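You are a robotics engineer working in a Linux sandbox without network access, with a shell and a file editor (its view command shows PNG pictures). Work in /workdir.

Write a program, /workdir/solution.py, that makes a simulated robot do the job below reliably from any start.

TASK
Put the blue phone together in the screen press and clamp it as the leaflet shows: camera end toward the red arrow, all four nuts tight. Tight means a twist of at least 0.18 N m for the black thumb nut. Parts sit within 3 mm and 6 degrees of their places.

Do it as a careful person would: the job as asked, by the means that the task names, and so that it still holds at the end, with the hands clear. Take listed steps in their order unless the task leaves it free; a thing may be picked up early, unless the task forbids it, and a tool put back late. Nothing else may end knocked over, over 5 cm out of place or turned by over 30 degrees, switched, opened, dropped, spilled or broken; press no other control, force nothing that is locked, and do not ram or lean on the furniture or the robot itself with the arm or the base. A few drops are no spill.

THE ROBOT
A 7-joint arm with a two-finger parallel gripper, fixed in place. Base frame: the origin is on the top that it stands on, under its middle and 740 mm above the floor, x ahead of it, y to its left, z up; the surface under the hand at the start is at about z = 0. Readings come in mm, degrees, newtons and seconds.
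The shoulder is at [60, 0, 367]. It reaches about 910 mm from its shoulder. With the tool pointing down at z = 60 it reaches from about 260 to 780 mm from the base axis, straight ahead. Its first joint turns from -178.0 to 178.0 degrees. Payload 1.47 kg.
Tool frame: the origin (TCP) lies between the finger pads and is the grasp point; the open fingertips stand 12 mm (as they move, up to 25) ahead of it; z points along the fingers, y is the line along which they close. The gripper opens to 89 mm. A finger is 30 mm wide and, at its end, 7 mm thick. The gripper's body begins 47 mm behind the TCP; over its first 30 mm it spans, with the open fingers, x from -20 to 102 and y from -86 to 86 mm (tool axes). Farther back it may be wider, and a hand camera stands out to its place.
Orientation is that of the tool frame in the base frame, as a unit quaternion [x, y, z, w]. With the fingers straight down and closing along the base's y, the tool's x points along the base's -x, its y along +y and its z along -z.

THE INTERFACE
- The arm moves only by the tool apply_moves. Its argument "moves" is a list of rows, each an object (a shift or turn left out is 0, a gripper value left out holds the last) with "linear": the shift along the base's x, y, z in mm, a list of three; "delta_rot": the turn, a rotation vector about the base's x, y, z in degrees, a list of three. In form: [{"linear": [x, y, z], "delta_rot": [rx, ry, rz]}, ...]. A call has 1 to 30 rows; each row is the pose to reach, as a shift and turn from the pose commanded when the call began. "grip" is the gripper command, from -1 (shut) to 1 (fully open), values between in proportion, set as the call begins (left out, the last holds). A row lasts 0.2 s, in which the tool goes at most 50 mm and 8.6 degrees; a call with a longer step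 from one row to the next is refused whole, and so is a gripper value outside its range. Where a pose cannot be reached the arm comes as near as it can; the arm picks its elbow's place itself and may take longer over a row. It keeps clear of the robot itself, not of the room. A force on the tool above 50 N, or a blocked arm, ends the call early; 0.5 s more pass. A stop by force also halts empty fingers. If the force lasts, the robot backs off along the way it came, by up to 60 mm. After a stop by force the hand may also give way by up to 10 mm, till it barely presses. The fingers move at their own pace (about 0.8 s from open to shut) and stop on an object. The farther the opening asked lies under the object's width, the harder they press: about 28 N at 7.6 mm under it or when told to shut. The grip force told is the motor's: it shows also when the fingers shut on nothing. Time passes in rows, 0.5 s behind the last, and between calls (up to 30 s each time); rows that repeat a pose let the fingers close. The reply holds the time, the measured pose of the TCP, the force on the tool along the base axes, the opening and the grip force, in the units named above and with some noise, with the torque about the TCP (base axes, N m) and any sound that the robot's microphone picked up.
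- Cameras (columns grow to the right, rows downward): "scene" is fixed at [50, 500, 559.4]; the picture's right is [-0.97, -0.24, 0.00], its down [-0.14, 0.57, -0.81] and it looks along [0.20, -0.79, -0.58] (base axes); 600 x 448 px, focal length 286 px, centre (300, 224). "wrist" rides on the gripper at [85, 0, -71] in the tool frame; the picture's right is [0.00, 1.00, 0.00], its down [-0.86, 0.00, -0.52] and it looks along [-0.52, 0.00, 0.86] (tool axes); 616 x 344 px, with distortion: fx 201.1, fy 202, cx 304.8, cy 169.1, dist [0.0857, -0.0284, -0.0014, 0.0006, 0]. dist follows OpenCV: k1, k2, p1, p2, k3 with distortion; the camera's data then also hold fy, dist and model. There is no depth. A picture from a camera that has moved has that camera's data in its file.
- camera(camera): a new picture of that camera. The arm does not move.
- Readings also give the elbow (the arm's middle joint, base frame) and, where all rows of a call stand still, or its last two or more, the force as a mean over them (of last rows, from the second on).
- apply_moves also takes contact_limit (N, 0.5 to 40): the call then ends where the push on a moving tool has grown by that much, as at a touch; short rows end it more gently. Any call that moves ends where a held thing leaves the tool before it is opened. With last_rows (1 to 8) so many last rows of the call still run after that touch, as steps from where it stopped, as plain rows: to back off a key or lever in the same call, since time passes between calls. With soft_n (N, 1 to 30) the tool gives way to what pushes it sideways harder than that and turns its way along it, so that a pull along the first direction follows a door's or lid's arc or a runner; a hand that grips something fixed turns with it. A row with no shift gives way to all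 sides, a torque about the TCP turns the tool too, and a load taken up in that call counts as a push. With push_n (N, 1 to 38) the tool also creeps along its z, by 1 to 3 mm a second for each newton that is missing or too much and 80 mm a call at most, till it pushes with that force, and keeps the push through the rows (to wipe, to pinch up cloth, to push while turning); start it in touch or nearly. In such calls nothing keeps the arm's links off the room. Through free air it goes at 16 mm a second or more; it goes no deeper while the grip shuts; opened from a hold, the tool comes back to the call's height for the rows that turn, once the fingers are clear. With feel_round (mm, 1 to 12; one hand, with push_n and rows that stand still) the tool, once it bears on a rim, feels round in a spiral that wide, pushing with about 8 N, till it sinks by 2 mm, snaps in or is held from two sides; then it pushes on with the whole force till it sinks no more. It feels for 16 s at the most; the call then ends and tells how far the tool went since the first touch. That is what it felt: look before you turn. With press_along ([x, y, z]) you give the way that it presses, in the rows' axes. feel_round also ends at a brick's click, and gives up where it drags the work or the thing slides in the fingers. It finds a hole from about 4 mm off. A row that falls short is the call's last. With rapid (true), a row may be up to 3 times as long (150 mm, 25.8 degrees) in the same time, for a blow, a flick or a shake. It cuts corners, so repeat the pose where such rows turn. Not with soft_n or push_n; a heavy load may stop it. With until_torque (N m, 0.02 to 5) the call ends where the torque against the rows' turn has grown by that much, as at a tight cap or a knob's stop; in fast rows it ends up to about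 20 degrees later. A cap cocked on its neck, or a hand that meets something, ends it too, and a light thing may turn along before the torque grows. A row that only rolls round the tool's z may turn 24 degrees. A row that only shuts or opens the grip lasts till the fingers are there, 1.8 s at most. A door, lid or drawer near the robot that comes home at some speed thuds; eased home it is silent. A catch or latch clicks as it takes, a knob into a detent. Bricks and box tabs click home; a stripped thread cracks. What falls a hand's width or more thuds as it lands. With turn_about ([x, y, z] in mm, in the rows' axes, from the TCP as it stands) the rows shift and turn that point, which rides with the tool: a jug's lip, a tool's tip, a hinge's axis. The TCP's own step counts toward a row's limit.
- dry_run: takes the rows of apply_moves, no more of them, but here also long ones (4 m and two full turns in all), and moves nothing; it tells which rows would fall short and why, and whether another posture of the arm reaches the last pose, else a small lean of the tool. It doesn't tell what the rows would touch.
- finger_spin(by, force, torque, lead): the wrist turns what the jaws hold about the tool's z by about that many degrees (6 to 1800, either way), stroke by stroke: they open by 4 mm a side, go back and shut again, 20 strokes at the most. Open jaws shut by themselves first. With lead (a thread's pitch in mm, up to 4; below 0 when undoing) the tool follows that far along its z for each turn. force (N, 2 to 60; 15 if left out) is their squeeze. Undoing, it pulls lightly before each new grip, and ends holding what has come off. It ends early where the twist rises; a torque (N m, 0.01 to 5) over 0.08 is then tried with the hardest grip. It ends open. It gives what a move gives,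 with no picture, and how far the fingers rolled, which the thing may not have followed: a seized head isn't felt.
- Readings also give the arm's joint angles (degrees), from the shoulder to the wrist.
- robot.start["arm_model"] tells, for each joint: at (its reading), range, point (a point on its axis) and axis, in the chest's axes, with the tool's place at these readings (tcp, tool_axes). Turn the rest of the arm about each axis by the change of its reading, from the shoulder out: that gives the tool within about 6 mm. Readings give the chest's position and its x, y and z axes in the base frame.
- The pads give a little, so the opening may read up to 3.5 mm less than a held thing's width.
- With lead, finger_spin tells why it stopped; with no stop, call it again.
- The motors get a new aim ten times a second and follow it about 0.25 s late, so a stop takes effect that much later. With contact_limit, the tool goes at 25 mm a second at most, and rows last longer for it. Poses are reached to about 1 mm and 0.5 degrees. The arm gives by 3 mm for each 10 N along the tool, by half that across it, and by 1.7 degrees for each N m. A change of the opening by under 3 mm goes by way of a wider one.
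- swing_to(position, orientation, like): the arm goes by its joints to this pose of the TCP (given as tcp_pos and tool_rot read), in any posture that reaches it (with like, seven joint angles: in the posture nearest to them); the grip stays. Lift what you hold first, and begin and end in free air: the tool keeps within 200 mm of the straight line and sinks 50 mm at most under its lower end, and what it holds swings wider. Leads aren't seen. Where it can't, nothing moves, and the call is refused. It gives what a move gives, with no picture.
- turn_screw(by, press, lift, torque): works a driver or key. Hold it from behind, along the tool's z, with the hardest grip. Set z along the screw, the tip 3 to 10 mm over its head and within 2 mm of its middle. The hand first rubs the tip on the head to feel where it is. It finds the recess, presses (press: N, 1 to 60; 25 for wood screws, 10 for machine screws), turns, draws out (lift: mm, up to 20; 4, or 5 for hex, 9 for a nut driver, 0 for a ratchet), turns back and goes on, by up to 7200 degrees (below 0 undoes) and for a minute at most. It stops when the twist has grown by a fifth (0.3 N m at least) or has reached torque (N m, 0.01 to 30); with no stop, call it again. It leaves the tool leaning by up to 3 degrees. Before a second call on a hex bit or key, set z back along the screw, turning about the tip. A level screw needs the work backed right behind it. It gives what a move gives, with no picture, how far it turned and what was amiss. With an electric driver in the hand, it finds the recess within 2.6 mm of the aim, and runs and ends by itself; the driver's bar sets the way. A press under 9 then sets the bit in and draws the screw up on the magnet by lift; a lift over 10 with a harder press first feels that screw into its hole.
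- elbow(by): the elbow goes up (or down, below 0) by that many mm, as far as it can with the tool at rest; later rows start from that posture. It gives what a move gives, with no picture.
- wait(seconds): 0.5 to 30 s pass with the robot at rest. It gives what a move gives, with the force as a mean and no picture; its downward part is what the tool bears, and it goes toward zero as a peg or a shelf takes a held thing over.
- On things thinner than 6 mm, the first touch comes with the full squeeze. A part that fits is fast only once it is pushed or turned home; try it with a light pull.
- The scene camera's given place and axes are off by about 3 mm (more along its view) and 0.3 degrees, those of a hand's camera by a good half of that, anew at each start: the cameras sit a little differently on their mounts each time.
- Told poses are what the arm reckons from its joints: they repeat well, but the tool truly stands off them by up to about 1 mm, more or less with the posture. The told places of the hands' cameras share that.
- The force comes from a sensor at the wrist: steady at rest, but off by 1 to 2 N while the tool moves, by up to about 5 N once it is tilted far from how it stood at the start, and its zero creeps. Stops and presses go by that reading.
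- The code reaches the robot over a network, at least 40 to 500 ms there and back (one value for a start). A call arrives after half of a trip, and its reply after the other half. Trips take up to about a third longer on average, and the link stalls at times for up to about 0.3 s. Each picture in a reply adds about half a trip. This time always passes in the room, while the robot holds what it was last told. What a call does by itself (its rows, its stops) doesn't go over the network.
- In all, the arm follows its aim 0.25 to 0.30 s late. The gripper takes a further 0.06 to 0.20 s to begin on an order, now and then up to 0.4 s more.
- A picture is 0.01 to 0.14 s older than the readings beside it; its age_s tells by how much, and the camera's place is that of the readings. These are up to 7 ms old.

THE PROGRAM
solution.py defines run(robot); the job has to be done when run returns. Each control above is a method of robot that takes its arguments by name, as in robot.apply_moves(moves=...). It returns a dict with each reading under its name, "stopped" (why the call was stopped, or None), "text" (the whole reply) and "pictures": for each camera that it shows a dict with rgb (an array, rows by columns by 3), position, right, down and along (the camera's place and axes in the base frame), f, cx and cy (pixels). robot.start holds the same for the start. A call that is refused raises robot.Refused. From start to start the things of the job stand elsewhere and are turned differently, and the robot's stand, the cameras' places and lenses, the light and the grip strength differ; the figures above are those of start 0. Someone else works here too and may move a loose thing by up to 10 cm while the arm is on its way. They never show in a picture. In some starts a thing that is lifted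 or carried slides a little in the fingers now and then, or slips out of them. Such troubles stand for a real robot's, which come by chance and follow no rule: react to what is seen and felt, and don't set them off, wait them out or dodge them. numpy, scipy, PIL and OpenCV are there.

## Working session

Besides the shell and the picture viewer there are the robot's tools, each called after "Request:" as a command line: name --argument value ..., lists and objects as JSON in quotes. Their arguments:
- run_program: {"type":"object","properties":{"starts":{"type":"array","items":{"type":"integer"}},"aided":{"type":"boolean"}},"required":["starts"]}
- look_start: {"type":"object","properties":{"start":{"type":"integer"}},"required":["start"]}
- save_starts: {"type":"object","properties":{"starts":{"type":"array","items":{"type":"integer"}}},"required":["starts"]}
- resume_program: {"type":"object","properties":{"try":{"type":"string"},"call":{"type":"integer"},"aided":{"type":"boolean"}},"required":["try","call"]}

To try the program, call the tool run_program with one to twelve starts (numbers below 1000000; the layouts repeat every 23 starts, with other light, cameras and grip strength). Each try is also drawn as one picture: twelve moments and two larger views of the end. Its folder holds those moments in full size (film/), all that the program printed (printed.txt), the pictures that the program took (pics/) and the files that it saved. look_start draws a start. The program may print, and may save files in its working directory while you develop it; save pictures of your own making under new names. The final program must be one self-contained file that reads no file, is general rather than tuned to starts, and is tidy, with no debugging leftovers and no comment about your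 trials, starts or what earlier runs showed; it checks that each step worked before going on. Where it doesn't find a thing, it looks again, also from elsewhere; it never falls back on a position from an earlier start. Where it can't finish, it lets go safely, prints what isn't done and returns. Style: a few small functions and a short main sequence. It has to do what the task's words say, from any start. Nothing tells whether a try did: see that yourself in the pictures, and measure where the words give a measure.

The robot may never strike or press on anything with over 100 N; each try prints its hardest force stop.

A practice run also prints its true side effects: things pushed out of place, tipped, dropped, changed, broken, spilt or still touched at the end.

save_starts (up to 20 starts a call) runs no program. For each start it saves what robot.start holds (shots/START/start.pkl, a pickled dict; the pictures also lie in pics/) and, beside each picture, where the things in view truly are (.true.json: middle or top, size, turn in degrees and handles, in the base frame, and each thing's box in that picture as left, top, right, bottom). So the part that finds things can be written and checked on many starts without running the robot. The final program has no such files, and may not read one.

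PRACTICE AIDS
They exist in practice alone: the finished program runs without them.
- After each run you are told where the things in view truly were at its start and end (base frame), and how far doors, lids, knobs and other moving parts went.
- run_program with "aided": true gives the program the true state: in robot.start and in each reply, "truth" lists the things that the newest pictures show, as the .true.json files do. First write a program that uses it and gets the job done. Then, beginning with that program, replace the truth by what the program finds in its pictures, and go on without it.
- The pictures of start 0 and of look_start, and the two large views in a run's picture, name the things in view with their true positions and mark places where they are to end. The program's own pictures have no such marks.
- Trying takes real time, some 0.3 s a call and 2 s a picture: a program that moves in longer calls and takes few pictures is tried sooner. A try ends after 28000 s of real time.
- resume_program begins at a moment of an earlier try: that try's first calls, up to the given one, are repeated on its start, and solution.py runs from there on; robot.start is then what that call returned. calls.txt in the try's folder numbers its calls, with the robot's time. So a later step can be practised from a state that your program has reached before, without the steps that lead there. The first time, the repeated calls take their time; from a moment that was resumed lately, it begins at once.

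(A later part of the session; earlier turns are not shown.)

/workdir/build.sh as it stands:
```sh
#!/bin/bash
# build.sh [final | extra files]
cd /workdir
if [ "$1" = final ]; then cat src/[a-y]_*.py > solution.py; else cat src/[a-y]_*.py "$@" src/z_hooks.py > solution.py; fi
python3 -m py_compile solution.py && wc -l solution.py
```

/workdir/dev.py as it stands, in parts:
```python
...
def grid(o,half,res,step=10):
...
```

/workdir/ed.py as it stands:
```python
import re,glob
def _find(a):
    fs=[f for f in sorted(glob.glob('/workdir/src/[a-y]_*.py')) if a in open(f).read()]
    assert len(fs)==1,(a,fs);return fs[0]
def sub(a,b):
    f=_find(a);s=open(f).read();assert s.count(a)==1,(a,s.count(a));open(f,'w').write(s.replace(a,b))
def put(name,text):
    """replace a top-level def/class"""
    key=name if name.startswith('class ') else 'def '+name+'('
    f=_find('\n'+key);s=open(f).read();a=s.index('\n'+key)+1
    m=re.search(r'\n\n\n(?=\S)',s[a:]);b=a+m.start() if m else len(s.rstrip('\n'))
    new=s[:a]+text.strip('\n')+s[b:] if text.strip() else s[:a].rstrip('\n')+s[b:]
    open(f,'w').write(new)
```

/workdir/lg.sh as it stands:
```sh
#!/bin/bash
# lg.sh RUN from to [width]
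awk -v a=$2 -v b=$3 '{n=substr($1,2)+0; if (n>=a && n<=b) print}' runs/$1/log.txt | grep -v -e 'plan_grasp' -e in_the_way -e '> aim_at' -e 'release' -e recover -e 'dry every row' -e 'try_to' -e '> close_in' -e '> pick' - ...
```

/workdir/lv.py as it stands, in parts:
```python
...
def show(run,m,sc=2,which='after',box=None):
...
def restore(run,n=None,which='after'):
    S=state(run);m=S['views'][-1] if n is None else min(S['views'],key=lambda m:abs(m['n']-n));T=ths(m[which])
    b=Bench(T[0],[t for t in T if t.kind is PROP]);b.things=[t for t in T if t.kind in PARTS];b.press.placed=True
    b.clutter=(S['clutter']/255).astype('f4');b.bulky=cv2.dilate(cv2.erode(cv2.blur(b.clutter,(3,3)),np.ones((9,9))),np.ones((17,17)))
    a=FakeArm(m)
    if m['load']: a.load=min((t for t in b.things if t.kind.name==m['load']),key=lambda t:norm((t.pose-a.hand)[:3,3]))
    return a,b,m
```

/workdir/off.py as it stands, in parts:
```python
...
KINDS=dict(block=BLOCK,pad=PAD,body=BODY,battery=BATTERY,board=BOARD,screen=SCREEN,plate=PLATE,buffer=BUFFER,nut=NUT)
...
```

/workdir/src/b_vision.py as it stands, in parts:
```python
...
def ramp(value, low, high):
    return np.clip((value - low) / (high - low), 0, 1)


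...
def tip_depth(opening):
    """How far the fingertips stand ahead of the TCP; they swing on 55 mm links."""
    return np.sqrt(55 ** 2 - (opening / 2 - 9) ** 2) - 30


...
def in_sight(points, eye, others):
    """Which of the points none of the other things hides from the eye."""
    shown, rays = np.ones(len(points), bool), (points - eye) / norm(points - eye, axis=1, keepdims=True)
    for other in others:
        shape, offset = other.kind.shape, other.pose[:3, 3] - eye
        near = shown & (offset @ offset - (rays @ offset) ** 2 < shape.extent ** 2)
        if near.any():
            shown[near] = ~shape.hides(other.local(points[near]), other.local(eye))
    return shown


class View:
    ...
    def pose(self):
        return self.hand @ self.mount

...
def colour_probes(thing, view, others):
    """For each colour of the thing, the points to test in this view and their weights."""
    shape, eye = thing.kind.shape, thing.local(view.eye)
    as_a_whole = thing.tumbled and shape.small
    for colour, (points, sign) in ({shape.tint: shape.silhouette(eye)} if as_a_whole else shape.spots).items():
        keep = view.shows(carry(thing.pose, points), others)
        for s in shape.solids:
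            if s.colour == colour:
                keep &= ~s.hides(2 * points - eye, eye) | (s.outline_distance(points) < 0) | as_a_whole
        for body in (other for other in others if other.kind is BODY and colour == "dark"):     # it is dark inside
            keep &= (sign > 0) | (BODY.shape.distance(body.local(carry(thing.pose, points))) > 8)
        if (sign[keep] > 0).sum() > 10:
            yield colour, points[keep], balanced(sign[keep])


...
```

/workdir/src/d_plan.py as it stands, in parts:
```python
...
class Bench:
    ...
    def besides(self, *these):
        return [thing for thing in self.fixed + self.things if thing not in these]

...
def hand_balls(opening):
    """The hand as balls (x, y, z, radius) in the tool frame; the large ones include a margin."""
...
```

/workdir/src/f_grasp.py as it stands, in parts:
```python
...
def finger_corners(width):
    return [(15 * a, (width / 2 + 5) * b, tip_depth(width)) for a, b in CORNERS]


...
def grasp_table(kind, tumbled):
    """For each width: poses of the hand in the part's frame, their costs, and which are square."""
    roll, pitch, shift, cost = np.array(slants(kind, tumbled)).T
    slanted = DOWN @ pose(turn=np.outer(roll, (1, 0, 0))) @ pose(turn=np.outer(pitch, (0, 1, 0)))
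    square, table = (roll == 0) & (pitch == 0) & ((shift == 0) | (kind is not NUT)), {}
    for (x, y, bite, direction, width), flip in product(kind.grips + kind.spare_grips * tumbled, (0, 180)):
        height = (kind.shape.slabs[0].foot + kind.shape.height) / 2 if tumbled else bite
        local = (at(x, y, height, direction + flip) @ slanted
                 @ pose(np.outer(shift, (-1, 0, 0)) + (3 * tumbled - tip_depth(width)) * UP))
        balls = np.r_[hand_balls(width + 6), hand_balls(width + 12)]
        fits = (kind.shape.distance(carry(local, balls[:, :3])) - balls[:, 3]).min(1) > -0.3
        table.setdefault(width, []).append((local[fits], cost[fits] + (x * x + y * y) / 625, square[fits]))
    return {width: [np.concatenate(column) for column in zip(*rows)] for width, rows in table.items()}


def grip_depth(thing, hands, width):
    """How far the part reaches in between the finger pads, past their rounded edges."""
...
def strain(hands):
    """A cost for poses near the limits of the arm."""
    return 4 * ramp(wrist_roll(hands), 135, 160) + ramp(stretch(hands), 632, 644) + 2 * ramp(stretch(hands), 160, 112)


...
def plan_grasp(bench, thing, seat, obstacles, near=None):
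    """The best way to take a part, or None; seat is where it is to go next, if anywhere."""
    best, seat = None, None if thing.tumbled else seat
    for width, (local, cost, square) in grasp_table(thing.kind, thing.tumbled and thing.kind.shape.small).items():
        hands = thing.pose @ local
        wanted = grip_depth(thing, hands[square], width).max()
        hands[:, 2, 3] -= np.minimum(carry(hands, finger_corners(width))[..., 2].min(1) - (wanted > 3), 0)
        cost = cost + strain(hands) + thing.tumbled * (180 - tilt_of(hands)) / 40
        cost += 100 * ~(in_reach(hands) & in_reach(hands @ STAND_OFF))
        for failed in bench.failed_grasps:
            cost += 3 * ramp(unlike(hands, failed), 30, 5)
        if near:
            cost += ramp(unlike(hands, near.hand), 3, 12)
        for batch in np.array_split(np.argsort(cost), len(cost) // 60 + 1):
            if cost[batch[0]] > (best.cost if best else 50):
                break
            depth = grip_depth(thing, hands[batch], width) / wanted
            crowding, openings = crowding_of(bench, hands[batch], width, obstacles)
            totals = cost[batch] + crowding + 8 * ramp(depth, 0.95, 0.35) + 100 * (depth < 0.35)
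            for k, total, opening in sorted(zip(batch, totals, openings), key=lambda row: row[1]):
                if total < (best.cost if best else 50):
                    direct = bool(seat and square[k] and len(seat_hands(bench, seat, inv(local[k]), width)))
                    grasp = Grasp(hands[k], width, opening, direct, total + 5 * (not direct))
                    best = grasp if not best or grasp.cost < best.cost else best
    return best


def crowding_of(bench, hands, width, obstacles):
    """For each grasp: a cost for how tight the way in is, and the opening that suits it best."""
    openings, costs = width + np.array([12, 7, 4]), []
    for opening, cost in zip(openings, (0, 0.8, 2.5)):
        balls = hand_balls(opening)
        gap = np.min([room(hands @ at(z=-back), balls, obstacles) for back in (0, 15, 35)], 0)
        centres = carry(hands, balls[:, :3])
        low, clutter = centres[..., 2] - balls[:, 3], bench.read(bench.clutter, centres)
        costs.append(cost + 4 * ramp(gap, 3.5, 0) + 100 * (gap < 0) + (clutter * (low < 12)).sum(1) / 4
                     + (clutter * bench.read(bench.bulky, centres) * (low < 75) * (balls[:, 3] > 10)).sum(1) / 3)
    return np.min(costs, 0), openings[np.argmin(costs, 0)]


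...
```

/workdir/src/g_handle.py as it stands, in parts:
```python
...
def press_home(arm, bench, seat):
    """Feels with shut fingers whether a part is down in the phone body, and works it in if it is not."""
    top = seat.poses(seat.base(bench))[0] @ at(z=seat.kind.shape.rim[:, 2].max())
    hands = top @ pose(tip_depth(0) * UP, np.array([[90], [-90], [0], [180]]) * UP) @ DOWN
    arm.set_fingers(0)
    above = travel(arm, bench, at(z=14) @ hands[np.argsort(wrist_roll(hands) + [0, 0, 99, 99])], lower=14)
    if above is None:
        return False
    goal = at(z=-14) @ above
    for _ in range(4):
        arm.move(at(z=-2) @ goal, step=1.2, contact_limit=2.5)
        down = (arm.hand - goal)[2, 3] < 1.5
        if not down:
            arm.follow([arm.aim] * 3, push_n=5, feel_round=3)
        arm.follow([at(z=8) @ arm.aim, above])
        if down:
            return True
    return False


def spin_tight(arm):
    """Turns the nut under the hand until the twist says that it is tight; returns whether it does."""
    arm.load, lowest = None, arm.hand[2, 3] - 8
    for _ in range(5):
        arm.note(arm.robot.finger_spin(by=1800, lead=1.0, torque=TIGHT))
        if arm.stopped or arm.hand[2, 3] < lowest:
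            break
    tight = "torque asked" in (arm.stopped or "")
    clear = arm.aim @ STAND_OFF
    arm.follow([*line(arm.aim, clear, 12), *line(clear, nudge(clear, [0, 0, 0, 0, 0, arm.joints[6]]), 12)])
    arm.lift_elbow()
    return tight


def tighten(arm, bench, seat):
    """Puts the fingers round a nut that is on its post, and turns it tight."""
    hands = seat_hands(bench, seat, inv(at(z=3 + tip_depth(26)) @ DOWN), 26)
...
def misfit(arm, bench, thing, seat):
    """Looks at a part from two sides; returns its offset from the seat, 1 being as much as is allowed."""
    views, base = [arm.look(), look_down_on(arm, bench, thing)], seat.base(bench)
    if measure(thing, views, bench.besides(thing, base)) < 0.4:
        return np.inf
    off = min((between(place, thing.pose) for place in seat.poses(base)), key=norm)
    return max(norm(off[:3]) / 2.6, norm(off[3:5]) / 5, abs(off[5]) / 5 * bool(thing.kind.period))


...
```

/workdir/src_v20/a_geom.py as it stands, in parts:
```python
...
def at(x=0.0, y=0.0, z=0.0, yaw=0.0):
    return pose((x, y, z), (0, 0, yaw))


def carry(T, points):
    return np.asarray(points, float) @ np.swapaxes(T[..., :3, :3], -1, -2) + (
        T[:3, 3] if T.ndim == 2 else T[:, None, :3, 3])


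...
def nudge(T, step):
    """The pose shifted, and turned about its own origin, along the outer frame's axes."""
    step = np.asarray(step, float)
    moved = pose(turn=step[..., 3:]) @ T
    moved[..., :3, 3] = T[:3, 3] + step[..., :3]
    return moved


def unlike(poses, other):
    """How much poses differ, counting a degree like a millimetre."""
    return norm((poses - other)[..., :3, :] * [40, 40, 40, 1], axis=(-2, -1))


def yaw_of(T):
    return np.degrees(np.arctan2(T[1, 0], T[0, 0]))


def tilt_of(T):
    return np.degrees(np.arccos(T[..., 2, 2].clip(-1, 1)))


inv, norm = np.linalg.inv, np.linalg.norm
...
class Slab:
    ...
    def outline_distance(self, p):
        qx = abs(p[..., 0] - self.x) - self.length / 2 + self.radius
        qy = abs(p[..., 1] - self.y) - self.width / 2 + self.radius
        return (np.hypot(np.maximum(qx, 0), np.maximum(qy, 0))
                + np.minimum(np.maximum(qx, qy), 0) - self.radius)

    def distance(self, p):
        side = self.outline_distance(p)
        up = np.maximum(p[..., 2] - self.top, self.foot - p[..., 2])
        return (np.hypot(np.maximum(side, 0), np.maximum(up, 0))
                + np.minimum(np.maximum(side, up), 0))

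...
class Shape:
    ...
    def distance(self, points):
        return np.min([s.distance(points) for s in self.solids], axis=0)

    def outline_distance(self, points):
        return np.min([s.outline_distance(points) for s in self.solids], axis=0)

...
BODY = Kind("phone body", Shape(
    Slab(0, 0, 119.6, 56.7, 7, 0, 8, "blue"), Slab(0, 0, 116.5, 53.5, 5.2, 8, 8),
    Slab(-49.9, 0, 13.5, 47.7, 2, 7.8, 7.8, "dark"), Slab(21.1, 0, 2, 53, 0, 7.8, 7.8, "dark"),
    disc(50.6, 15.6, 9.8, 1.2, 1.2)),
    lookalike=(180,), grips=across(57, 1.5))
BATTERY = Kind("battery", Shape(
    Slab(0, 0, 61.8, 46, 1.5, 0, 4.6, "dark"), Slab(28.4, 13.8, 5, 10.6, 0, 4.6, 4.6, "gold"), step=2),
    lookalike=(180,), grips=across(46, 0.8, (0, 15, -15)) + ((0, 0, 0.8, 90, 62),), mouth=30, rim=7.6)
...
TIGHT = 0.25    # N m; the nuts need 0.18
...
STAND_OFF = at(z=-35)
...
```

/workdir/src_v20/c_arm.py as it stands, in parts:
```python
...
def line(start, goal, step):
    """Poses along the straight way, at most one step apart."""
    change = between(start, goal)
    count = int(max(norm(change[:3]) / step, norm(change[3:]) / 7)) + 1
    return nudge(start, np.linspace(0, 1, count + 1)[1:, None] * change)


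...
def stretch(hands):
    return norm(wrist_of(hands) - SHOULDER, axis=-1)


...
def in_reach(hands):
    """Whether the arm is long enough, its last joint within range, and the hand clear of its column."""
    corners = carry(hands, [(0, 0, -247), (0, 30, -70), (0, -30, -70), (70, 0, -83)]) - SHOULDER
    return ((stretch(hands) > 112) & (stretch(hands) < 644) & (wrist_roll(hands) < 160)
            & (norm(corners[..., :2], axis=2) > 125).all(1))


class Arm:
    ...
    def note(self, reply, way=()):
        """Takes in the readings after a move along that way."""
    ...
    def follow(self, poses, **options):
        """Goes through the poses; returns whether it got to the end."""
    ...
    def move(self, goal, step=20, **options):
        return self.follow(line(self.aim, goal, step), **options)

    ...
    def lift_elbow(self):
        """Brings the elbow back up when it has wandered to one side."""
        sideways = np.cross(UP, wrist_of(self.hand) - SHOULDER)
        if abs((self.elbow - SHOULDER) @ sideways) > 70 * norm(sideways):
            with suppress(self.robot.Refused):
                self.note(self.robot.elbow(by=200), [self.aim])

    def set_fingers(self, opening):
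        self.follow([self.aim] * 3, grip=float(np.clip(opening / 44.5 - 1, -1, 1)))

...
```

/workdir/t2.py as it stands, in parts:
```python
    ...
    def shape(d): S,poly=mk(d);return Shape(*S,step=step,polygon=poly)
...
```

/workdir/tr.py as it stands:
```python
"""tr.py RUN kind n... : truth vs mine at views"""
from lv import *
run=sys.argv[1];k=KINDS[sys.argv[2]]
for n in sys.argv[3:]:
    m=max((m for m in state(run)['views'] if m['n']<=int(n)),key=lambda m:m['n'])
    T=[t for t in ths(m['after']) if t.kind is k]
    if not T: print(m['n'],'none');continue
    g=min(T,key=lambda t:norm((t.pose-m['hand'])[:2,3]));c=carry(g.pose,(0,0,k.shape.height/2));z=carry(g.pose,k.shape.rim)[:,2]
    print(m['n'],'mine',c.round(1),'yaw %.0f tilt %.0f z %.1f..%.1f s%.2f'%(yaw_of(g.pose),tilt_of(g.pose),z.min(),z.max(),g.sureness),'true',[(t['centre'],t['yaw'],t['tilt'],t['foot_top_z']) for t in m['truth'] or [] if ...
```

```bash
cd /workdir && for s in 0 2 5 7 11; do awk '/> press_home/{p=1} /< press_home/{p=0; print $1,$4} p&&/contact_limit.: 2.5|push_n/{print}' runs/020_start$s/log.txt | sed 's/apply_moves//; s/j57.*el [0-9.]*//' | cut -c1-130; done; ./lg.sh 020_start5 452 480 170; ./lg.sh 020_start7 598 612 330
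```

```text
[394]      14 {'contact_limit': 2.5} 780.0 [482.3, -142.0, 50.4] F [0.6, 0.1, 1.1] op 0.0 21.3   stopped in row 14: the force on t
[395] True
[455]      14 {'contact_limit': 2.5} 897.5 [520.8, -180.2, 50.9] F [0.0, 0.5, 1.4] op 0.0 22.0   stopped in row 14: the force on t
[456] True
[617]      14 {'contact_limit': 2.5} 916.9 [190.4, -390.9, 50.4] F [0.2, 0.5, 0.8] op 0.0 22.8   stopped in row 14: the force on t
[618] True
[676]      14 {'contact_limit': 2.5} 1011.7 [190.7, -444.2, 50.9] F [0.4, 0.2, 0.7] op 0.0 21.9   stopped in row 14: the force on 
[677] True
[446]      14 {'contact_limit': 2.5} 702.3 [481.4, -141.4, 50.4] F [-0.7, -0.4, 0.2] op 0.0 22.4   stopped in row 14: the force on
[447] True
[310]      14 {'contact_limit': 2.5} 643.3 [411.4, -70.5, 50.4] F [0.4, 1.5, 0.8] op 0.0 22.4   stopped in row 14: the force on th
[311] True
[361]      14 {'contact_limit': 2.5} 755.5 [449.1, -108.8, 51.0] F [0.6, 1.2, 0.8] op 0.0 21.7   stopped in row 14: the force on t
[362] True
[498]      14 {'contact_limit': 2.5} 818.5 [238.7, -342.8, 50.0] F [0.2, -1.1, 0.6] op 0.0 21.7   stopped in row 14: the force on 
[499] True
[543]      14 {'contact_limit': 2.5} 888.3 [239.5, -395.7, 50.6] F [0.3, -1.4, 0.1] op 0.0 22.0   stopped in row 14: the force on 
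[544] True
[452] mv 3 {'grip': -0.15} 714.0 [730.4,-263.7,78.0] F [-0.7,0.0,0.0] op 38.0 0.1 j57 -5 -70 
[454] mv 19 {} 718.8 [768.6,-206.1,81.7] F [0.6,0.1,-0.8] op 38.0 0.0 j57 -7 30 
[455] mv 1 {'cl': 6} 720.0 [769.7,-206.2,67.5] F [0.6,-0.1,-0.2] op 38.0 0.0 j57 -7 31 
[456] look (831.8,-225.4,155.3 y-126.6 t159.6)
[457] mv 3 {'grip': 0.08} 722.2 [769.4,-206.0,67.4] F [0.8,0.0,-0.6] op 48.0 0.2 j57 -7 31 
[459] mv 21 {} 727.2 [765.7,-229.7,78.2] F [-0.9,-0.1,-0.2] op 48.0 0.1 j57 -6 -79 
[460] mv 1 {'cl': 6} 728.5 [765.7,-228.9,63.4] F [-0.7,-0.4,0.3] op 48.0 0.1 j57 -6 -80 
[461] look (791.4,-177.7,156.4 y-35.5 t166.8)
[461] < close_in {hand=(774.8,-222.2,30.3 y56.9 t159.3) width=36 opening=48 direct=False cost=13.13} board(778.2,-222.1,6.7 y-37.2 t16.1)s0.78
[462] mv 12 {'cl': 4} 732.1 [772.3,-223.8,37.9] F [-0.5,-0.3,0.4] op 48.0 0.3 j57 -6 -80 row 12: touch
[463] mv 2 {} 733.1 [764.8,-229.7,62.9] F [-0.3,-0.3,-0.2] op 48.0 0.1 j57 -6 -80 
[463] ! pick Setback('the fingers missed the main board')
[465] mv 9 {} 736.0 [723.3,-248.7,85.2] F [-0.6,-0.4,-0.5] op 48.0 0.1 j57 -3 -49 
[467] look (782.2,-220.0,172.4 y-64.3 t162.4)
[467] < inspect [ board(778.2,-222.1,4.0 y-36.3 t13.7)s0.76] board(778.2,-222.1,6.7 y-37.2 t16.1)s0.78
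[468] mv 3 {'grip': -0.15} 743.0 [723.3,-248.7,85.1] F [-0.3,-0.4,-0.1] op 38.5 0.3 j57 -3 -49 
[470] mv 16 {} 747.0 [769.7,-206.7,82.1] F [1.2,0.2,-0.8] op 38.5 0.1 j57 -4 29 
[471] mv 1 {'cl': 6} 748.3 [769.7,-206.9,67.1] F [0.6,-0.5,-0.4] op 38.5 0.0 j57 -4 29 
[472] look (832.2,-227.3,154.3 y-126.4 t159.4)
[473] mv 3 {'grip': 0.08} 750.4 [769.6,-206.8,67.0] F [0.9,-0.3,-0.5] op 47.5 0.0 j57 -4 29 
[475] mv 20 {} 755.2 [766.4,-228.8,78.2] F [-0.4,-0.6,0.4] op 47.5 0.0 j57 31 85 
[476] mv 1 {'cl': 6} 756.5 [765.5,-229.1,63.5] F [-0.6,0.1,-0.3] op 47.5 0.1 j57 31 85 
[477] look (703.2,-310.7,100.9 y145.1 t129.2)
[477] < close_in {hand=(774.9,-221.5,30.4 y-122.8 t159.6) width=36 opening=48 direct=False cost=13.03} board(778.4,-221.7,6.8 y-37.1 t16.6)s0.76
[478] mv 11 {'cl': 4} 760.0 [772.8,-222.9,38.2] F [-1.4,-0.4,0.5] op 47.5 1.3 j57 30 85 row 11: touch
[479] mv 2 {} 761.0 [764.9,-228.9,63.6] F [-0.8,0.2,-0.1] op 47.5 0.0 j57 31 84 
[479] ! pick Setback('the fingers missed the main board')
[598] mv 2 {'cl': 6} 1406.4 [332.3,-49.1,98.8] F [1.1,1.8,1.4] op 26.0 23.2 j57 -2 6 
[599] look (412.3,-70.6,164.5 y-104.9 t148.9)
[599] hold (-0.0,0.0,27.7 y-90.0 t180.0) change [-0.3 -0.1 0.1 -0. 0. -0. ]
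[599] true [332.0,-49.0,79.0] 148.0 1 [71.0,86.0] mine (332.1,-49.0,71.1 y75.1 t0.1)
[599] < aim_at_seat (332.3,-48.7,83.1 y-14.9 t180.0)
[600] mv 1 {'cl': 6} 1408.5 [332.3,-49.3,96.0] F [1.0,1.5,1.3] op 26.0 23.6 j57 0 5 
[601] mv 8 {'cl': 4} 1410.7 [331.9,-48.6,88.7] F [0.8,1.1,1.5] op 25.6 23.2 j57 4 1 row 6: touch
[601] > spin_tight 
[602] finger_spin 0 {'by': 1800,'lead': 1.0,'torque': 0.25} 1474.1 [331.8,-48.5,85.7] F [1.3,1.0,1.6] op 38.4 0.1 j57 1 150 fingers rolled: 1046.0; strokes: 7
[603] finger_spin 0 {'by': 1800,'lead': 1.0,'torque': 0.25} 1512.0 [331.5,-48.4,83.3] F [1.4,2.1,2.6] op 25.6 27.8 j57 17 131  stopped: the force on the tool passed its limit at 60 N (the readings are
[604] mv 22 {} 1513.4 [331.3,-48.4,83.7] F [-1.1,1.1,8.8] op 25.6 28.2 j57 17 131  row 2: the force on the tool passed its limit at 50 N (the rea
[604] < spin_tight False
[605] look (257.4,-85.9,149.5 y117.5 t148.9)
[607] mv 18 {} 1519.2 [330.9,-48.7,86.8] F [5.3,1.4,-5.5] op 25.6 27.7 j57 11 135  row 2: the force on the tool passed its limit at 50 N (the rea
[608] mv 1 {'cl': 10} 1520.5 [330.6,-49.0,87.8] F [-3.8,1.7,16.2] op 25.6 27.9 j57 9 136  row 1: touch
[608] ! misfit Setback('something is in the way of the hand')
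[609] look (256.9,-86.5,153.8 y117.6 t149.1)
[611] mv 16 {} 1526.9 [329.9,-49.2,93.2] F [0.6,0.5,7.2] op 25.6 28.2 j57 -5 147  row 3: the force on the tool passed its limit at 50 N (the rea
[612] mv 1 {'cl': 10} 1528.4 [330.4,-49.3,95.4] F [-3.4,-1.3,18.9] op 0.0 22.7 j57 -9 150  row 1: touch
[612] ! misfit Setback('something is in the way of the hand')
```

```bash
cd /workdir && python3 - <<'E'
from ed import *
sub('''other.kind is BODY and colour == "dark"):     # it is dark inside''','''other.kind is BODY and (thing.kind, colour) == (BATTERY, "dark")):''')
sub('''        for body in (other for other in others if other.kind is BODY and (thing.kind, colour) == (BATTERY, "dark")):
            keep &= (sign > 0) | (BODY.shape.distance(body.local(carry(thing.pose, points))) > 8)
''','''        for other in others:
            if (thing.kind, colour, other.kind) == (BATTERY, "dark", BODY):     # the rim of its bay is dark too
                keep &= (sign > 0) | (BODY.shape.distance(other.local(carry(thing.pose, points))) > 8)
''')
sub("bench.besides(thing, base)) < 0.4","bench.besides(thing, bench.press)) < 0.4")
sub('''        arm.move(at(z=-2) @ goal, step=1.2, contact_limit=2.5)
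        down = (arm.hand - goal)[2, 3] < 1.5
        if not down:
            arm.follow([arm.aim] * 3, push_n=5, feel_round=3)
        arm.follow([at(z=8) @ arm.aim, above])
        if down:
            return True
''','''        empty = arm.move(at(z=-3.7) @ goal, step=1.2, contact_limit=2.5)
        down = (arm.hand - goal)[2, 3] < 1.5
        if not down:
            arm.follow([arm.aim] * 3, push_n=5, feel_round=3)
        arm.follow([at(z=8) @ arm.aim, above])
        if down:
            return not empty
''')
put('spin_tight','''
def spin_tight(arm):
    """Turns the nut under the hand until the twist says that it is tight; returns whether it does."""
    arm.load, lowest = None, arm.hand[2, 3] - 10
    for _ in range(7):
        arm.note(arm.robot.finger_spin(by=1800, lead=1.0, torque=TIGHT))
        tight = "torque asked" in (arm.stopped or "")
        if arm.opening < 33:
            arm.set_fingers(38)
        if tight or arm.hand[2, 3] < lowest:
            break
    clear = arm.aim @ STAND_OFF
    arm.follow([*line(arm.aim, clear, 12), *line(clear, nudge(clear, [0, 0, 0, 0, 0, arm.joints[6]]), 12)])
    arm.lift_elbow()
    return tight
''')
E
grep -h "finger_spin" runs/0*/log.txt | sed 's/.*el [0-9.]* //; s/[0-9.]\+/N/g' | cut -c1-250| sort | uniq -c
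cat > t19.py <<'E'
from lv import *
run,n,kn=sys.argv[1],int(sys.argv[2]),sys.argv[3]
a,bench,m=restore(run,n);thing=min((t for t in bench.things if t.kind is KINDS[kn] and not t.placed),key=lambda t:norm((t.pose-m['hand'])[:2,3]));obstacles=bench.besides(thing)
print(thing.pose.round(2))
for width, (local, cost0, square) in grasp_table(thing.kind, False).items():
    hands = thing.pose @ local
    wanted = grip_depth(thing, hands[square], width).max()
    hands[:, 2, 3] -= np.minimum(carry(hands, finger_corners(width))[..., 2].min(1) - (wanted > 3), 0)
    ok=in_reach(hands) & in_reach(hands @ STAND_OFF);hands,cost0,square=hands[ok],cost0[ok],square[ok]
    st=strain(hands);k=np.argsort(cost0+st)[:1500];hands,cost0,square,st=hands[k],cost0[k],square[k],st[k]
    depth = grip_depth(thing, hands, width) / wanted
    crowding, openings = crowding_of(bench, hands, width, obstacles)
    tot=cost0+st+crowding+8 * ramp(depth, 0.95, 0.35) + 100 * (depth < 0.35)
    print('width',width,'wanted %.1f'%wanted,len(hands),'square',square.sum())
    for k in np.argsort(tot)[:3]: print('   tot %.1f base %.1f strain %.1f depth %.2f crowd %.1f op %d elev %.0f st %.0f'%(tot[k],cost0[k],st[k],depth[k],crowding[k],openings[k],tilt_of(hands[k])-90,stretch(hands[k])),hands[k][:3,3].round(),'yaw %.0f'%yaw_of(hands[k]))
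c=((thing.pose[:3,3]-bench.grid[0,0])[:2]/4).astype(int)
ims=[]
for ch in (bench.clutter,bench.bulky):
    im=cv2.cvtColor(cv2.resize((255-255*ch[c[1]-30:c[1]+30,c[0]-30:c[0]+30]).astype('u1'),None,fx=8,fy=8,interpolation=0),8)
    for t in bench.things:
        for p in carry(t.pose,t.kind.shape.rim): cv2.circle(im,tuple((((p-bench.grid[0,0])[:2]/4-c+30.5)*8).astype(int).tolist()),1,(0,160,0))
    ims.append(im[::-1])
ims.append(cv2.resize(show(run,m,1.4),(860,480)))
cv2.imwrite('tmp/a.png',np.hstack(ims))
E
python3 t19.py 020_start5 467 board
```

```text
     21  fingers rolled: N; strokes: N
     14  fingers rolled: N; strokes: N; stopped: the twist at the wrist rose to the torque asked for
      6  stops so far: N, the hardest at N N; fingers rolled: N; strokes: N
      3  stops so far: N, the hardest at N N; fingers rolled: N; strokes: N; stopped: the twist at the wrist rose to 
      1  stops so far: N, the hardest at N N; stopped: the force on the tool passed its limit at N N (the readings are
      2  stops so far: N; fingers rolled: N; strokes: N
      1  stops so far: N; fingers rolled: N; strokes: N; stopped: the twist at the wrist rose to the torque asked for
[[   0.81    0.58    0.14  778.2 ]
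 [  -0.59    0.78    0.19 -222.09]
 [  -0.     -0.24    0.97    3.98]
 [   0.      0.      0.      1.  ]]
width 24 wanted 1.5 2 square 0
   tot 121.3 base 11.9 strain 0.0 depth 0.00 crowd 1.4 op 31 elev 52 st 596 [ 762. -225.   34.] yaw -108
   tot 123.5 base 11.9 strain 2.3 depth 0.00 crowd 1.2 op 31 elev 52 st 596 [ 762. -225.   34.] yaw 72
width 26 wanted 1.5 2 square 0
   tot 2.6 base 1.9 strain 0.6 depth 1.00 crowd 0.1 op 38 elev 69 st 639 [ 773. -219.   34.] yaw -32
   tot 6.4 base 1.9 strain 4.5 depth 1.00 crowd 0.1 op 38 elev 69 st 639 [ 773. -219.   34.] yaw 148
width 51 wanted 1.5 112 square 0
   tot 110.1 base 2.0 strain 0.0 depth 0.00 crowd 0.1 op 63 elev 66 st 628 [ 775. -214.   33.] yaw -31
   tot 110.2 base 2.0 strain 0.2 depth 0.00 crowd 0.1 op 63 elev 66 st 634 [ 780. -217.   33.] yaw -31
   tot 110.4 base 2.4 strain 0.0 depth 0.00 crowd 0.0 op 63 elev 63 st 625 [ 783. -219.   33.] yaw -30
width 36 wanted 1.9 76 square 0
   tot 7.6 base 4.7 strain 0.9 depth 1.21 crowd 2.0 op 48 elev 78 st 643 [ 773. -224.   29.] yaw 57
   tot 7.7 base 4.7 strain 0.9 depth 1.21 crowd 2.0 op 48 elev 78 st 643 [ 773. -224.   29.] yaw -123
   tot 7.9 base 5.9 strain 0.3 depth 1.00 crowd 1.7 op 48 elev 67 st 636 [ 771. -228.   31.] yaw 58
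```

View /workdir/tmp/a.png

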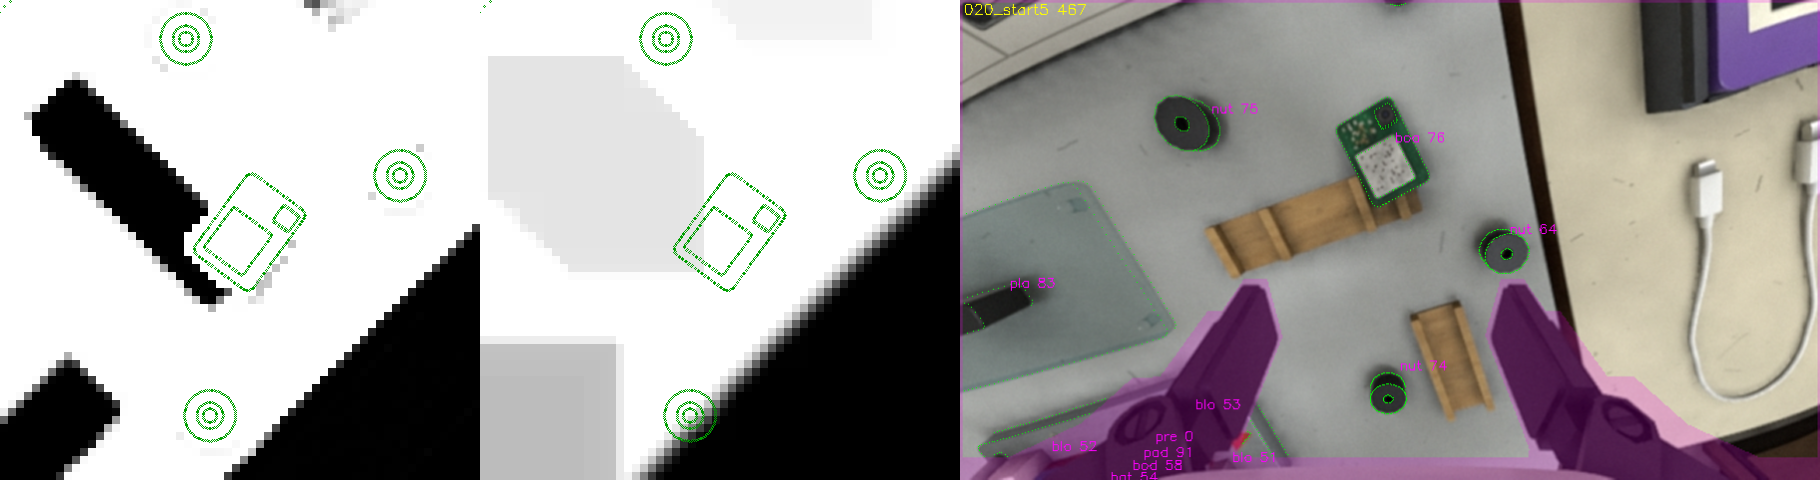

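```bash
cd /workdir && python3 - <<'E'
from ed import *
sub('''        balls = np.r_[hand_balls(width + 6), hand_balls(width + 12)]
''','''        if not tumbled:     # fingers that stand over the part stay at the height of their bite
            tips = carry(local, finger_corners(width, np.linspace(-15, 15, 11)))
            local[:, 2, 3] += ((bite - tips[..., 2]) * (kind.shape.outline_distance(tips) < 1)).max(1).clip(0)
        balls = np.r_[hand_balls(width + 6), hand_balls(width + 12)]
''')
put('finger_corners','''
def finger_corners(width, along=(15, -15)):
    return [(x, (width / 2 + 5) * side, tip_depth(width)) for x in along for side in (1, -1)]
''')
sub('''            cost += 3 * ramp(unlike(hands, failed), 30, 5)
''','''            same_line = (abs(hands[:, :3, 1] @ failed[:3, 1]) > 0.95) & (norm((hands - failed)[:, :3, 3], axis=1) < 25)
            cost += 3 * ramp(unlike(hands, failed), 30, 5) + 1.5 * same_line
''')
sub("(clutter * (low < 12)).sum(1) / 4","(clutter * ramp(low, 15, 3)).sum(1) / 1.5")
E
python3 t19.py 020_start5 467 board;python3 t19.py 020_start5 477 board; python3 tr.py 020_start5 board 456 467 477; ./lg.sh 020_start0 396 425 140
```

```text
[[   0.81    0.58    0.14  778.2 ]
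 [  -0.59    0.78    0.19 -222.09]
 [  -0.     -0.24    0.97    3.98]
 [   0.      0.      0.      1.  ]]
width 24 wanted 1.5 84 square 0
   tot 113.7 base 4.8 strain 0.5 depth 0.00 crowd 0.4 op 36 elev 78 st 638 [ 769. -227.   40.] yaw 57
   tot 113.7 base 4.8 strain 0.5 depth 0.00 crowd 0.4 op 36 elev 78 st 638 [ 769. -227.   40.] yaw -123
   tot 114.1 base 4.8 strain 0.6 depth 0.00 crowd 0.7 op 36 elev 78 st 639 [ 772. -222.   39.] yaw 57
width 26 wanted 1.5 113 square 0
   tot 5.3 base 2.3 strain 0.0 depth 0.73 crowd 0.1 op 38 elev 66 st 625 [ 771. -218.   36.] yaw -31
   tot 5.5 base 1.9 strain 0.6 depth 0.73 crowd 0.1 op 38 elev 69 st 639 [ 773. -219.   35.] yaw -32
   tot 5.7 base 2.7 strain 0.0 depth 0.73 crowd 0.1 op 38 elev 63 st 612 [ 770. -217.   36.] yaw -30
width 51 wanted 1.5 101 square 0
   tot 110.1 base 2.0 strain 0.0 depth 0.00 crowd 0.1 op 63 elev 66 st 628 [ 775. -214.   33.] yaw -31
   tot 110.2 base 2.0 strain 0.2 depth 0.00 crowd 0.1 op 63 elev 66 st 634 [ 780. -217.   33.] yaw -31
   tot 110.4 base 2.4 strain 0.0 depth 0.00 crowd 0.0 op 63 elev 63 st 625 [ 783. -219.   33.] yaw -30
width 36 wanted 1.9 72 square 0
   tot 9.6 base 4.7 strain 0.9 depth 1.21 crowd 3.9 op 43 elev 78 st 643 [ 773. -224.   29.] yaw 57
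   tot 9.6 base 4.7 strain 0.9 depth 1.21 crowd 4.0 op 43 elev 78 st 643 [ 773. -224.   29.] yaw -123
   tot 9.9 base 5.9 strain 0.3 depth 1.00 crowd 3.6 op 43 elev 67 st 636 [ 771. -228.   31.] yaw 58
[[   0.8     0.58    0.17  778.36]
 [  -0.6     0.76    0.23 -221.7 ]
 [  -0.     -0.29    0.96    6.82]
 [   0.      0.      0.      1.  ]]
width 24 wanted 1.5 76 square 0
   tot 113.7 base 4.8 strain 0.7 depth 0.00 crowd 0.1 op 36 elev 80 st 640 [ 770. -225.   43.] yaw 56
   tot 113.7 base 4.8 strain 0.7 depth 0.00 crowd 0.1 op 36 elev 80 st 640 [ 770. -225.   43.] yaw -124
   tot 114.0 base 4.8 strain 0.8 depth 0.00 crowd 0.3 op 36 elev 80 st 642 [ 773. -220.   42.] yaw -124
width 26 wanted 1.5 115 square 0
   tot 5.2 base 2.3 strain 0.0 depth 0.73 crowd 0.0 op 38 elev 64 st 631 [ 772. -216.   38.] yaw -31
   tot 5.6 base 2.7 strain 0.0 depth 0.73 crowd 0.0 op 38 elev 61 st 617 [ 771. -215.   39.] yaw -30
   tot 6.1 base 3.1 strain 0.0 depth 0.73 crowd 0.1 op 38 elev 58 st 605 [ 769. -214.   39.] yaw -28
width 51 wanted 1.5 97 square 0
   tot 110.2 base 2.0 strain 0.2 depth 0.00 crowd 0.1 op 63 elev 64 st 634 [ 776. -213.   34.] yaw -31
   tot 110.4 base 2.4 strain 0.0 depth 0.00 crowd 0.0 op 63 elev 61 st 631 [ 784. -217.   34.] yaw -30
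   tot 110.4 base 2.4 strain 0.0 depth 0.00 crowd 0.0 op 63 elev 61 st 627 [ 780. -215.   34.] yaw -30
width 36 wanted 1.5 69 square 0
   tot 9.5 base 5.9 strain 0.5 depth 2.00 crowd 3.1 op 48 elev 70 st 638 [ 775. -222.   30.] yaw 57
   tot 9.6 base 5.9 strain 0.5 depth 2.00 crowd 3.2 op 48 elev 70 st 638 [ 775. -222.   30.] yaw -123
   tot 9.7 base 7.1 strain 0.2 depth 1.00 crowd 2.3 op 48 elev 58 st 635 [ 774. -222.   32.] yaw 59
456 mine [ 778.4 -221.4    8.5] yaw -37 tilt 17 z -1.4..16.9 s0.78 true [([779.0, -222.0, 10.0], -37.0, 17, [0.0, 20.0])]
467 mine [ 778.6 -221.6    6.4] yaw -36 tilt 14 z -2.1..13.7 s0.76 true [([779.0, -222.0, 10.0], -37.0, 17, [0.0, 20.0])]
477 mine [ 778.8 -221.1    9.2] yaw -37 tilt 17 z -0.5..17.4 s0.76 true [([779.0, -222.0, 10.0], -37.0, 17, [0.0, 20.0])]
[397] mv 13 {} 785.7 [705.5,-292.3,74.4] F [0.4,-0.2,0.7] op 0.0 20.8 j57 -8 -57 
[399] look (758.0,-258.0,165.3 y-59.2 t164.0)
[399] < inspect [ board(768.3,-261.9,3.7 y-54.4 t15.4)s0.87] board(767.4,-261.4,0.1 y-52.3 t0.0)s0.66
[400] mv 3 {'grip': 0.42} 794.6 [705.4,-292.4,74.3] F [0.3,0.4,0.3] op 62.4 0.0 j57 -8 -57 
[402] mv 18 {} 799.6 [758.6,-248.1,74.3] F [0.5,0.0,0.7] op 62.4 0.1 j57 0 40 
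[403] mv 1 {'cl': 6} 801.1 [758.5,-248.3,60.0] F [0.3,0.2,0.9] op 62.4 0.0 j57 0 40 
[404] look (794.9,-297.5,152.3 y-144.2 t165.1)
[404] < close_in {hand=(764.5,-256.3,26.0 y-54.3 t163.8) width=51 opening=63 direct=False cost=8.24} board(768.3,-261.8,4.3 y-54.5 t15.8)s0.
[405] mv 12 {'cl': 4} 805.6 [763.9,-255.9,26.1] F [0.5,0.0,0.6] op 62.4 0.1 j57 0 40 
[406] mv 3 {'grip': -0.08} 807.7 [765.2,-254.8,26.8] F [1.3,2.8,2.3] op 50.8 26.5 j57 0 40 
[407] mv 3 {'cl': 12} 809.2 [764.7,-256.5,40.4] F [0.4,0.0,0.4] op 50.8 26.2 j57 0 40 
[407] < pick None board(769.0,-262.8,17.9 y-54.9 t15.6)s0.87
[407] > put_aside 
[409] mv 15 {} 813.8 [528.6,-350.6,56.3] F [0.5,-0.1,0.8] op 50.8 26.5 j57 0 72 
[410] mv 1 {'cl': 6} 815.3 [528.8,-350.7,41.2] F [0.2,-0.2,0.6] op 50.8 26.4 j57 0 73 
[411] elbow 0 {'by': 200} 817.4 [529.2,-351.0,42.1] F [0.2,0.0,1.0] op 50.8 26.6 j57 -61 116 
[412] mv 11 {'cl': 3} 819.9 [528.9,-350.9,27.6] F [0.4,0.0,1.0] op 50.8 26.4 j57 -61 118 row 8: touch
[413] mv 3 {'grip': 0.41} 822.0 [528.8,-351.0,27.6] F [0.2,0.1,0.9] op 62.9 0.1 j57 -61 118 
[414] mv 3 {} 823.5 [527.7,-331.7,57.5] F [0.6,0.3,0.7] op 62.9 0.0 j57 -60 117 
[416] mv 8 {} 826.7 [541.4,-300.6,83.2] F [0.4,0.4,0.7] op 62.9 0.0 j57 -31 98 
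[418] look (530.2,-362.7,174.0 y167.9 t163.9)
[418] < inspect [ board(529.5,-364.1,-0.1 y-89.6 t0.0)s0.85] board(529.4,-364.3,8.0 y-88.3 t0.2)s0.87
[419] mv 3 {'grip': -0.19} 835.1 [541.4,-300.6,83.0] F [0.0,0.2,0.6] op 36.0 0.1 j57 -31 98 
[421] mv 20 {} 840.5 [521.4,-362.4,77.0] F [0.2,-0.1,0.9] op 36.0 0.1 j57 -36 -16 
[422] mv 1 {'cl': 6} 842.1 [521.2,-362.2,62.0] F [0.3,0.4,0.6] op 36.0 0.0 j57 -36 -16 
[423] elbow 0 {'by': 200} 843.5 [521.0,-361.9,62.0] F [0.2,0.0,0.8] op 36.0 0.0 j57 -18 -26 
[424] look (605.9,-360.5,133.0 y-89.6 t148.5)
[424] < close_in {hand=(521.3,-362.1,27.0 y0.4 t180.0) width=24 opening=36 direct=True cost=0.11} board(529.3,-364.0,0.1 y-89.6 t0.0)s0.85
[425] mv 12 {'cl': 4} 847.8 [521.8,-361.6,26.8] F [0.4,0.4,0.8] op 36.0 0.0 j57 -19 -26 
```

```bash
cd /workdir && ./build.sh && grep -H "< close_in.*board" runs/01[6-9]*/log.txt runs/020_start{0,2,7,11}/log.txt | sed 's/runs\///; s/\/log.txt//; s/cpu.*//; s/< close_in//' | cut -c1-200; ./lg.sh 020_start11 700 790 150 | grep -e '!' -e 'touch' -e 'passed' -e close_in -e '< inspect'; python3 t19.py 020_start11 706 buffer
```

```text
1763 solution.py
018_start1:[425]  {hand=(301.9,-620.0,32.6 y-15.4 t19.7) width=24 opening=31 direct=True cost=1.43} board(309.2,-633.0,8.7 y-107.4 t19.7)s0.72 
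019_start1:[376]  {hand=(301.9,-619.7,32.3 y-15.2 t19.5) width=24 opening=31 direct=True cost=1.45} board(309.2,-632.6,8.4 y-107.1 t19.5)s0.76 
020_start0:[404]  {hand=(764.5,-256.3,26.0 y-54.3 t163.8) width=51 opening=63 direct=False cost=8.24} board(768.3,-261.8,4.3 y-54.5 t15.8)s0.87 
020_start0:[424]  {hand=(521.3,-362.1,27.0 y0.4 t180.0) width=24 opening=36 direct=True cost=0.11} board(529.3,-364.0,0.1 y-89.6 t0.0)s0.85 
020_start2:[628]  {hand=(346.2,-656.3,37.4 y-85.1 t159.9) width=26 opening=38 direct=False cost=6.71} board(345.9,-660.8,7.5 y-88.5 t16.2)s0.83 
020_start2:[647]  {hand=(73.1,-393.9,26.8 y-161.6 t180.0) width=26 opening=38 direct=True cost=0.94} board(57.6,-407.4,-0.1 y-161.6 t0.0)s0.82 
020_start7:[320]  {hand=(714.7,-176.0,25.5 y-25.3 t175.2) width=51 opening=63 direct=False cost=6.63} board(713.3,-175.5,4.6 y-25.3 t16.7)s0.85 
020_start7:[338]  {hand=(497.9,-353.4,26.5 y-69.0 t180.0) width=24 opening=36 direct=True cost=0.11} board(496.9,-345.2,-0.4 y21.0 t0.0)s0.82 
020_start11:[509]  {hand=(419.4,-601.4,27.2 y11.7 t180.0) width=24 opening=36 direct=True cost=0.11} board(427.6,-601.8,0.3 y-78.3 t0.0)s0.76 
[706] < inspect [ buffer(315.2,18.1,-0.1 y-0.0 t0.0)s0.92] buffer(315.0,18.1,-0.0 y0.0 t0.0)s0.93
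[711] ! close_in Setback('something is in the way of the hand')
[716] < inspect [ buffer(315.4,18.0,-0.1 y-0.0 t0.0)s0.92] buffer(315.2,18.1,-0.1 y-0.0 t0.0)s0.92
[721] ! close_in Setback('the buffer has moved')
[726] < inspect [ buffer(315.3,18.0,-0.1 y-0.0 t0.0)s0.91] buffer(315.4,18.0,-0.1 y-0.0 t0.0)s0.92
[735] < close_in {hand=(313.4,14.5,26.5 y60.0 t180.0) width=18 opening=30 direct=True cost=0.53} buffer(315.4,18.0,0.0 y-0.0 t0.0)s0.91
[736] mv 12 {'cl': 4} 1208.5 [312.1,14.3,36.3] F [0.6,-1.8,4.9] op 30.0 0.3 j57 -72 0 stops so far: 1; row 11: touch
[737] ! pick Setback('the fingers missed the buffer')
[741] < inspect [ buffer(315.2,17.9,-0.1 y0.0 t0.0)s0.93] buffer(315.4,18.0,0.0 y-0.0 t0.0)s0.91
[746] ! close_in Setback('the buffer has moved')
[751] < inspect [ buffer(315.2,17.5,-0.1 y-0.0 t0.0)s0.88] buffer(315.2,17.9,-0.1 y0.0 t0.0)s0.93
[760] ! close_in Setback('the buffer has moved')
[765] < inspect [ buffer(315.1,17.5,-0.1 y-0.0 t0.0)s0.92] buffer(315.2,17.5,-0.1 y-0.0 t0.0)s0.88
[773] mv 3 {'cl': 6} 1275.5 [316.6,9.6,77.7] F [0.8,-1.1,0.1] op 29.6 0.0 j57 -7 -82 stops so far: 1; row 3: touch
[774] ! close_in Setback('something is in the way of the hand')
[779] < inspect [ buffer(315.2,17.4,-0.1 y0.0 t0.0)s0.93] buffer(315.1,17.5,-0.1 y-0.0 t0.0)s0.92
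[783] mv 3 {'cl': 6} 1294.1 [315.7,9.4,76.9] F [0.7,-1.2,0.3] op 30.0 0.0 j57 -9 -81 stops so far: 1; row 3: touch
[784] ! close_in Setback('something is in the way of the hand')
[788] < inspect [ buffer(315.5,17.4,-0.1 y0.0 t0.0)s0.94] buffer(315.2,17.4,-0.1 y0.0 t0.0)s0.93
[[  1.    -0.     0.   315.24]
 [ -0.     1.     0.    18.06]
 [ -0.    -0.     1.    -0.09]
 [  0.     0.     0.     1.  ]]
width 18 wanted 5.5 1500 square 145
   tot 0.5 base 0.0 strain 0.0 depth 1.00 crowd 0.5 op 30 elev 90 st 203 [315.  18.  26.] yaw 30
   tot 0.7 base 0.4 strain 0.0 depth 1.00 crowd 0.3 op 30 elev 86 st 204 [313.   8.  27.] yaw 75
   tot 0.7 base 0.4 strain 0.0 depth 1.00 crowd 0.3 op 30 elev 86 st 204 [313.   8.  27.] yaw -105
```

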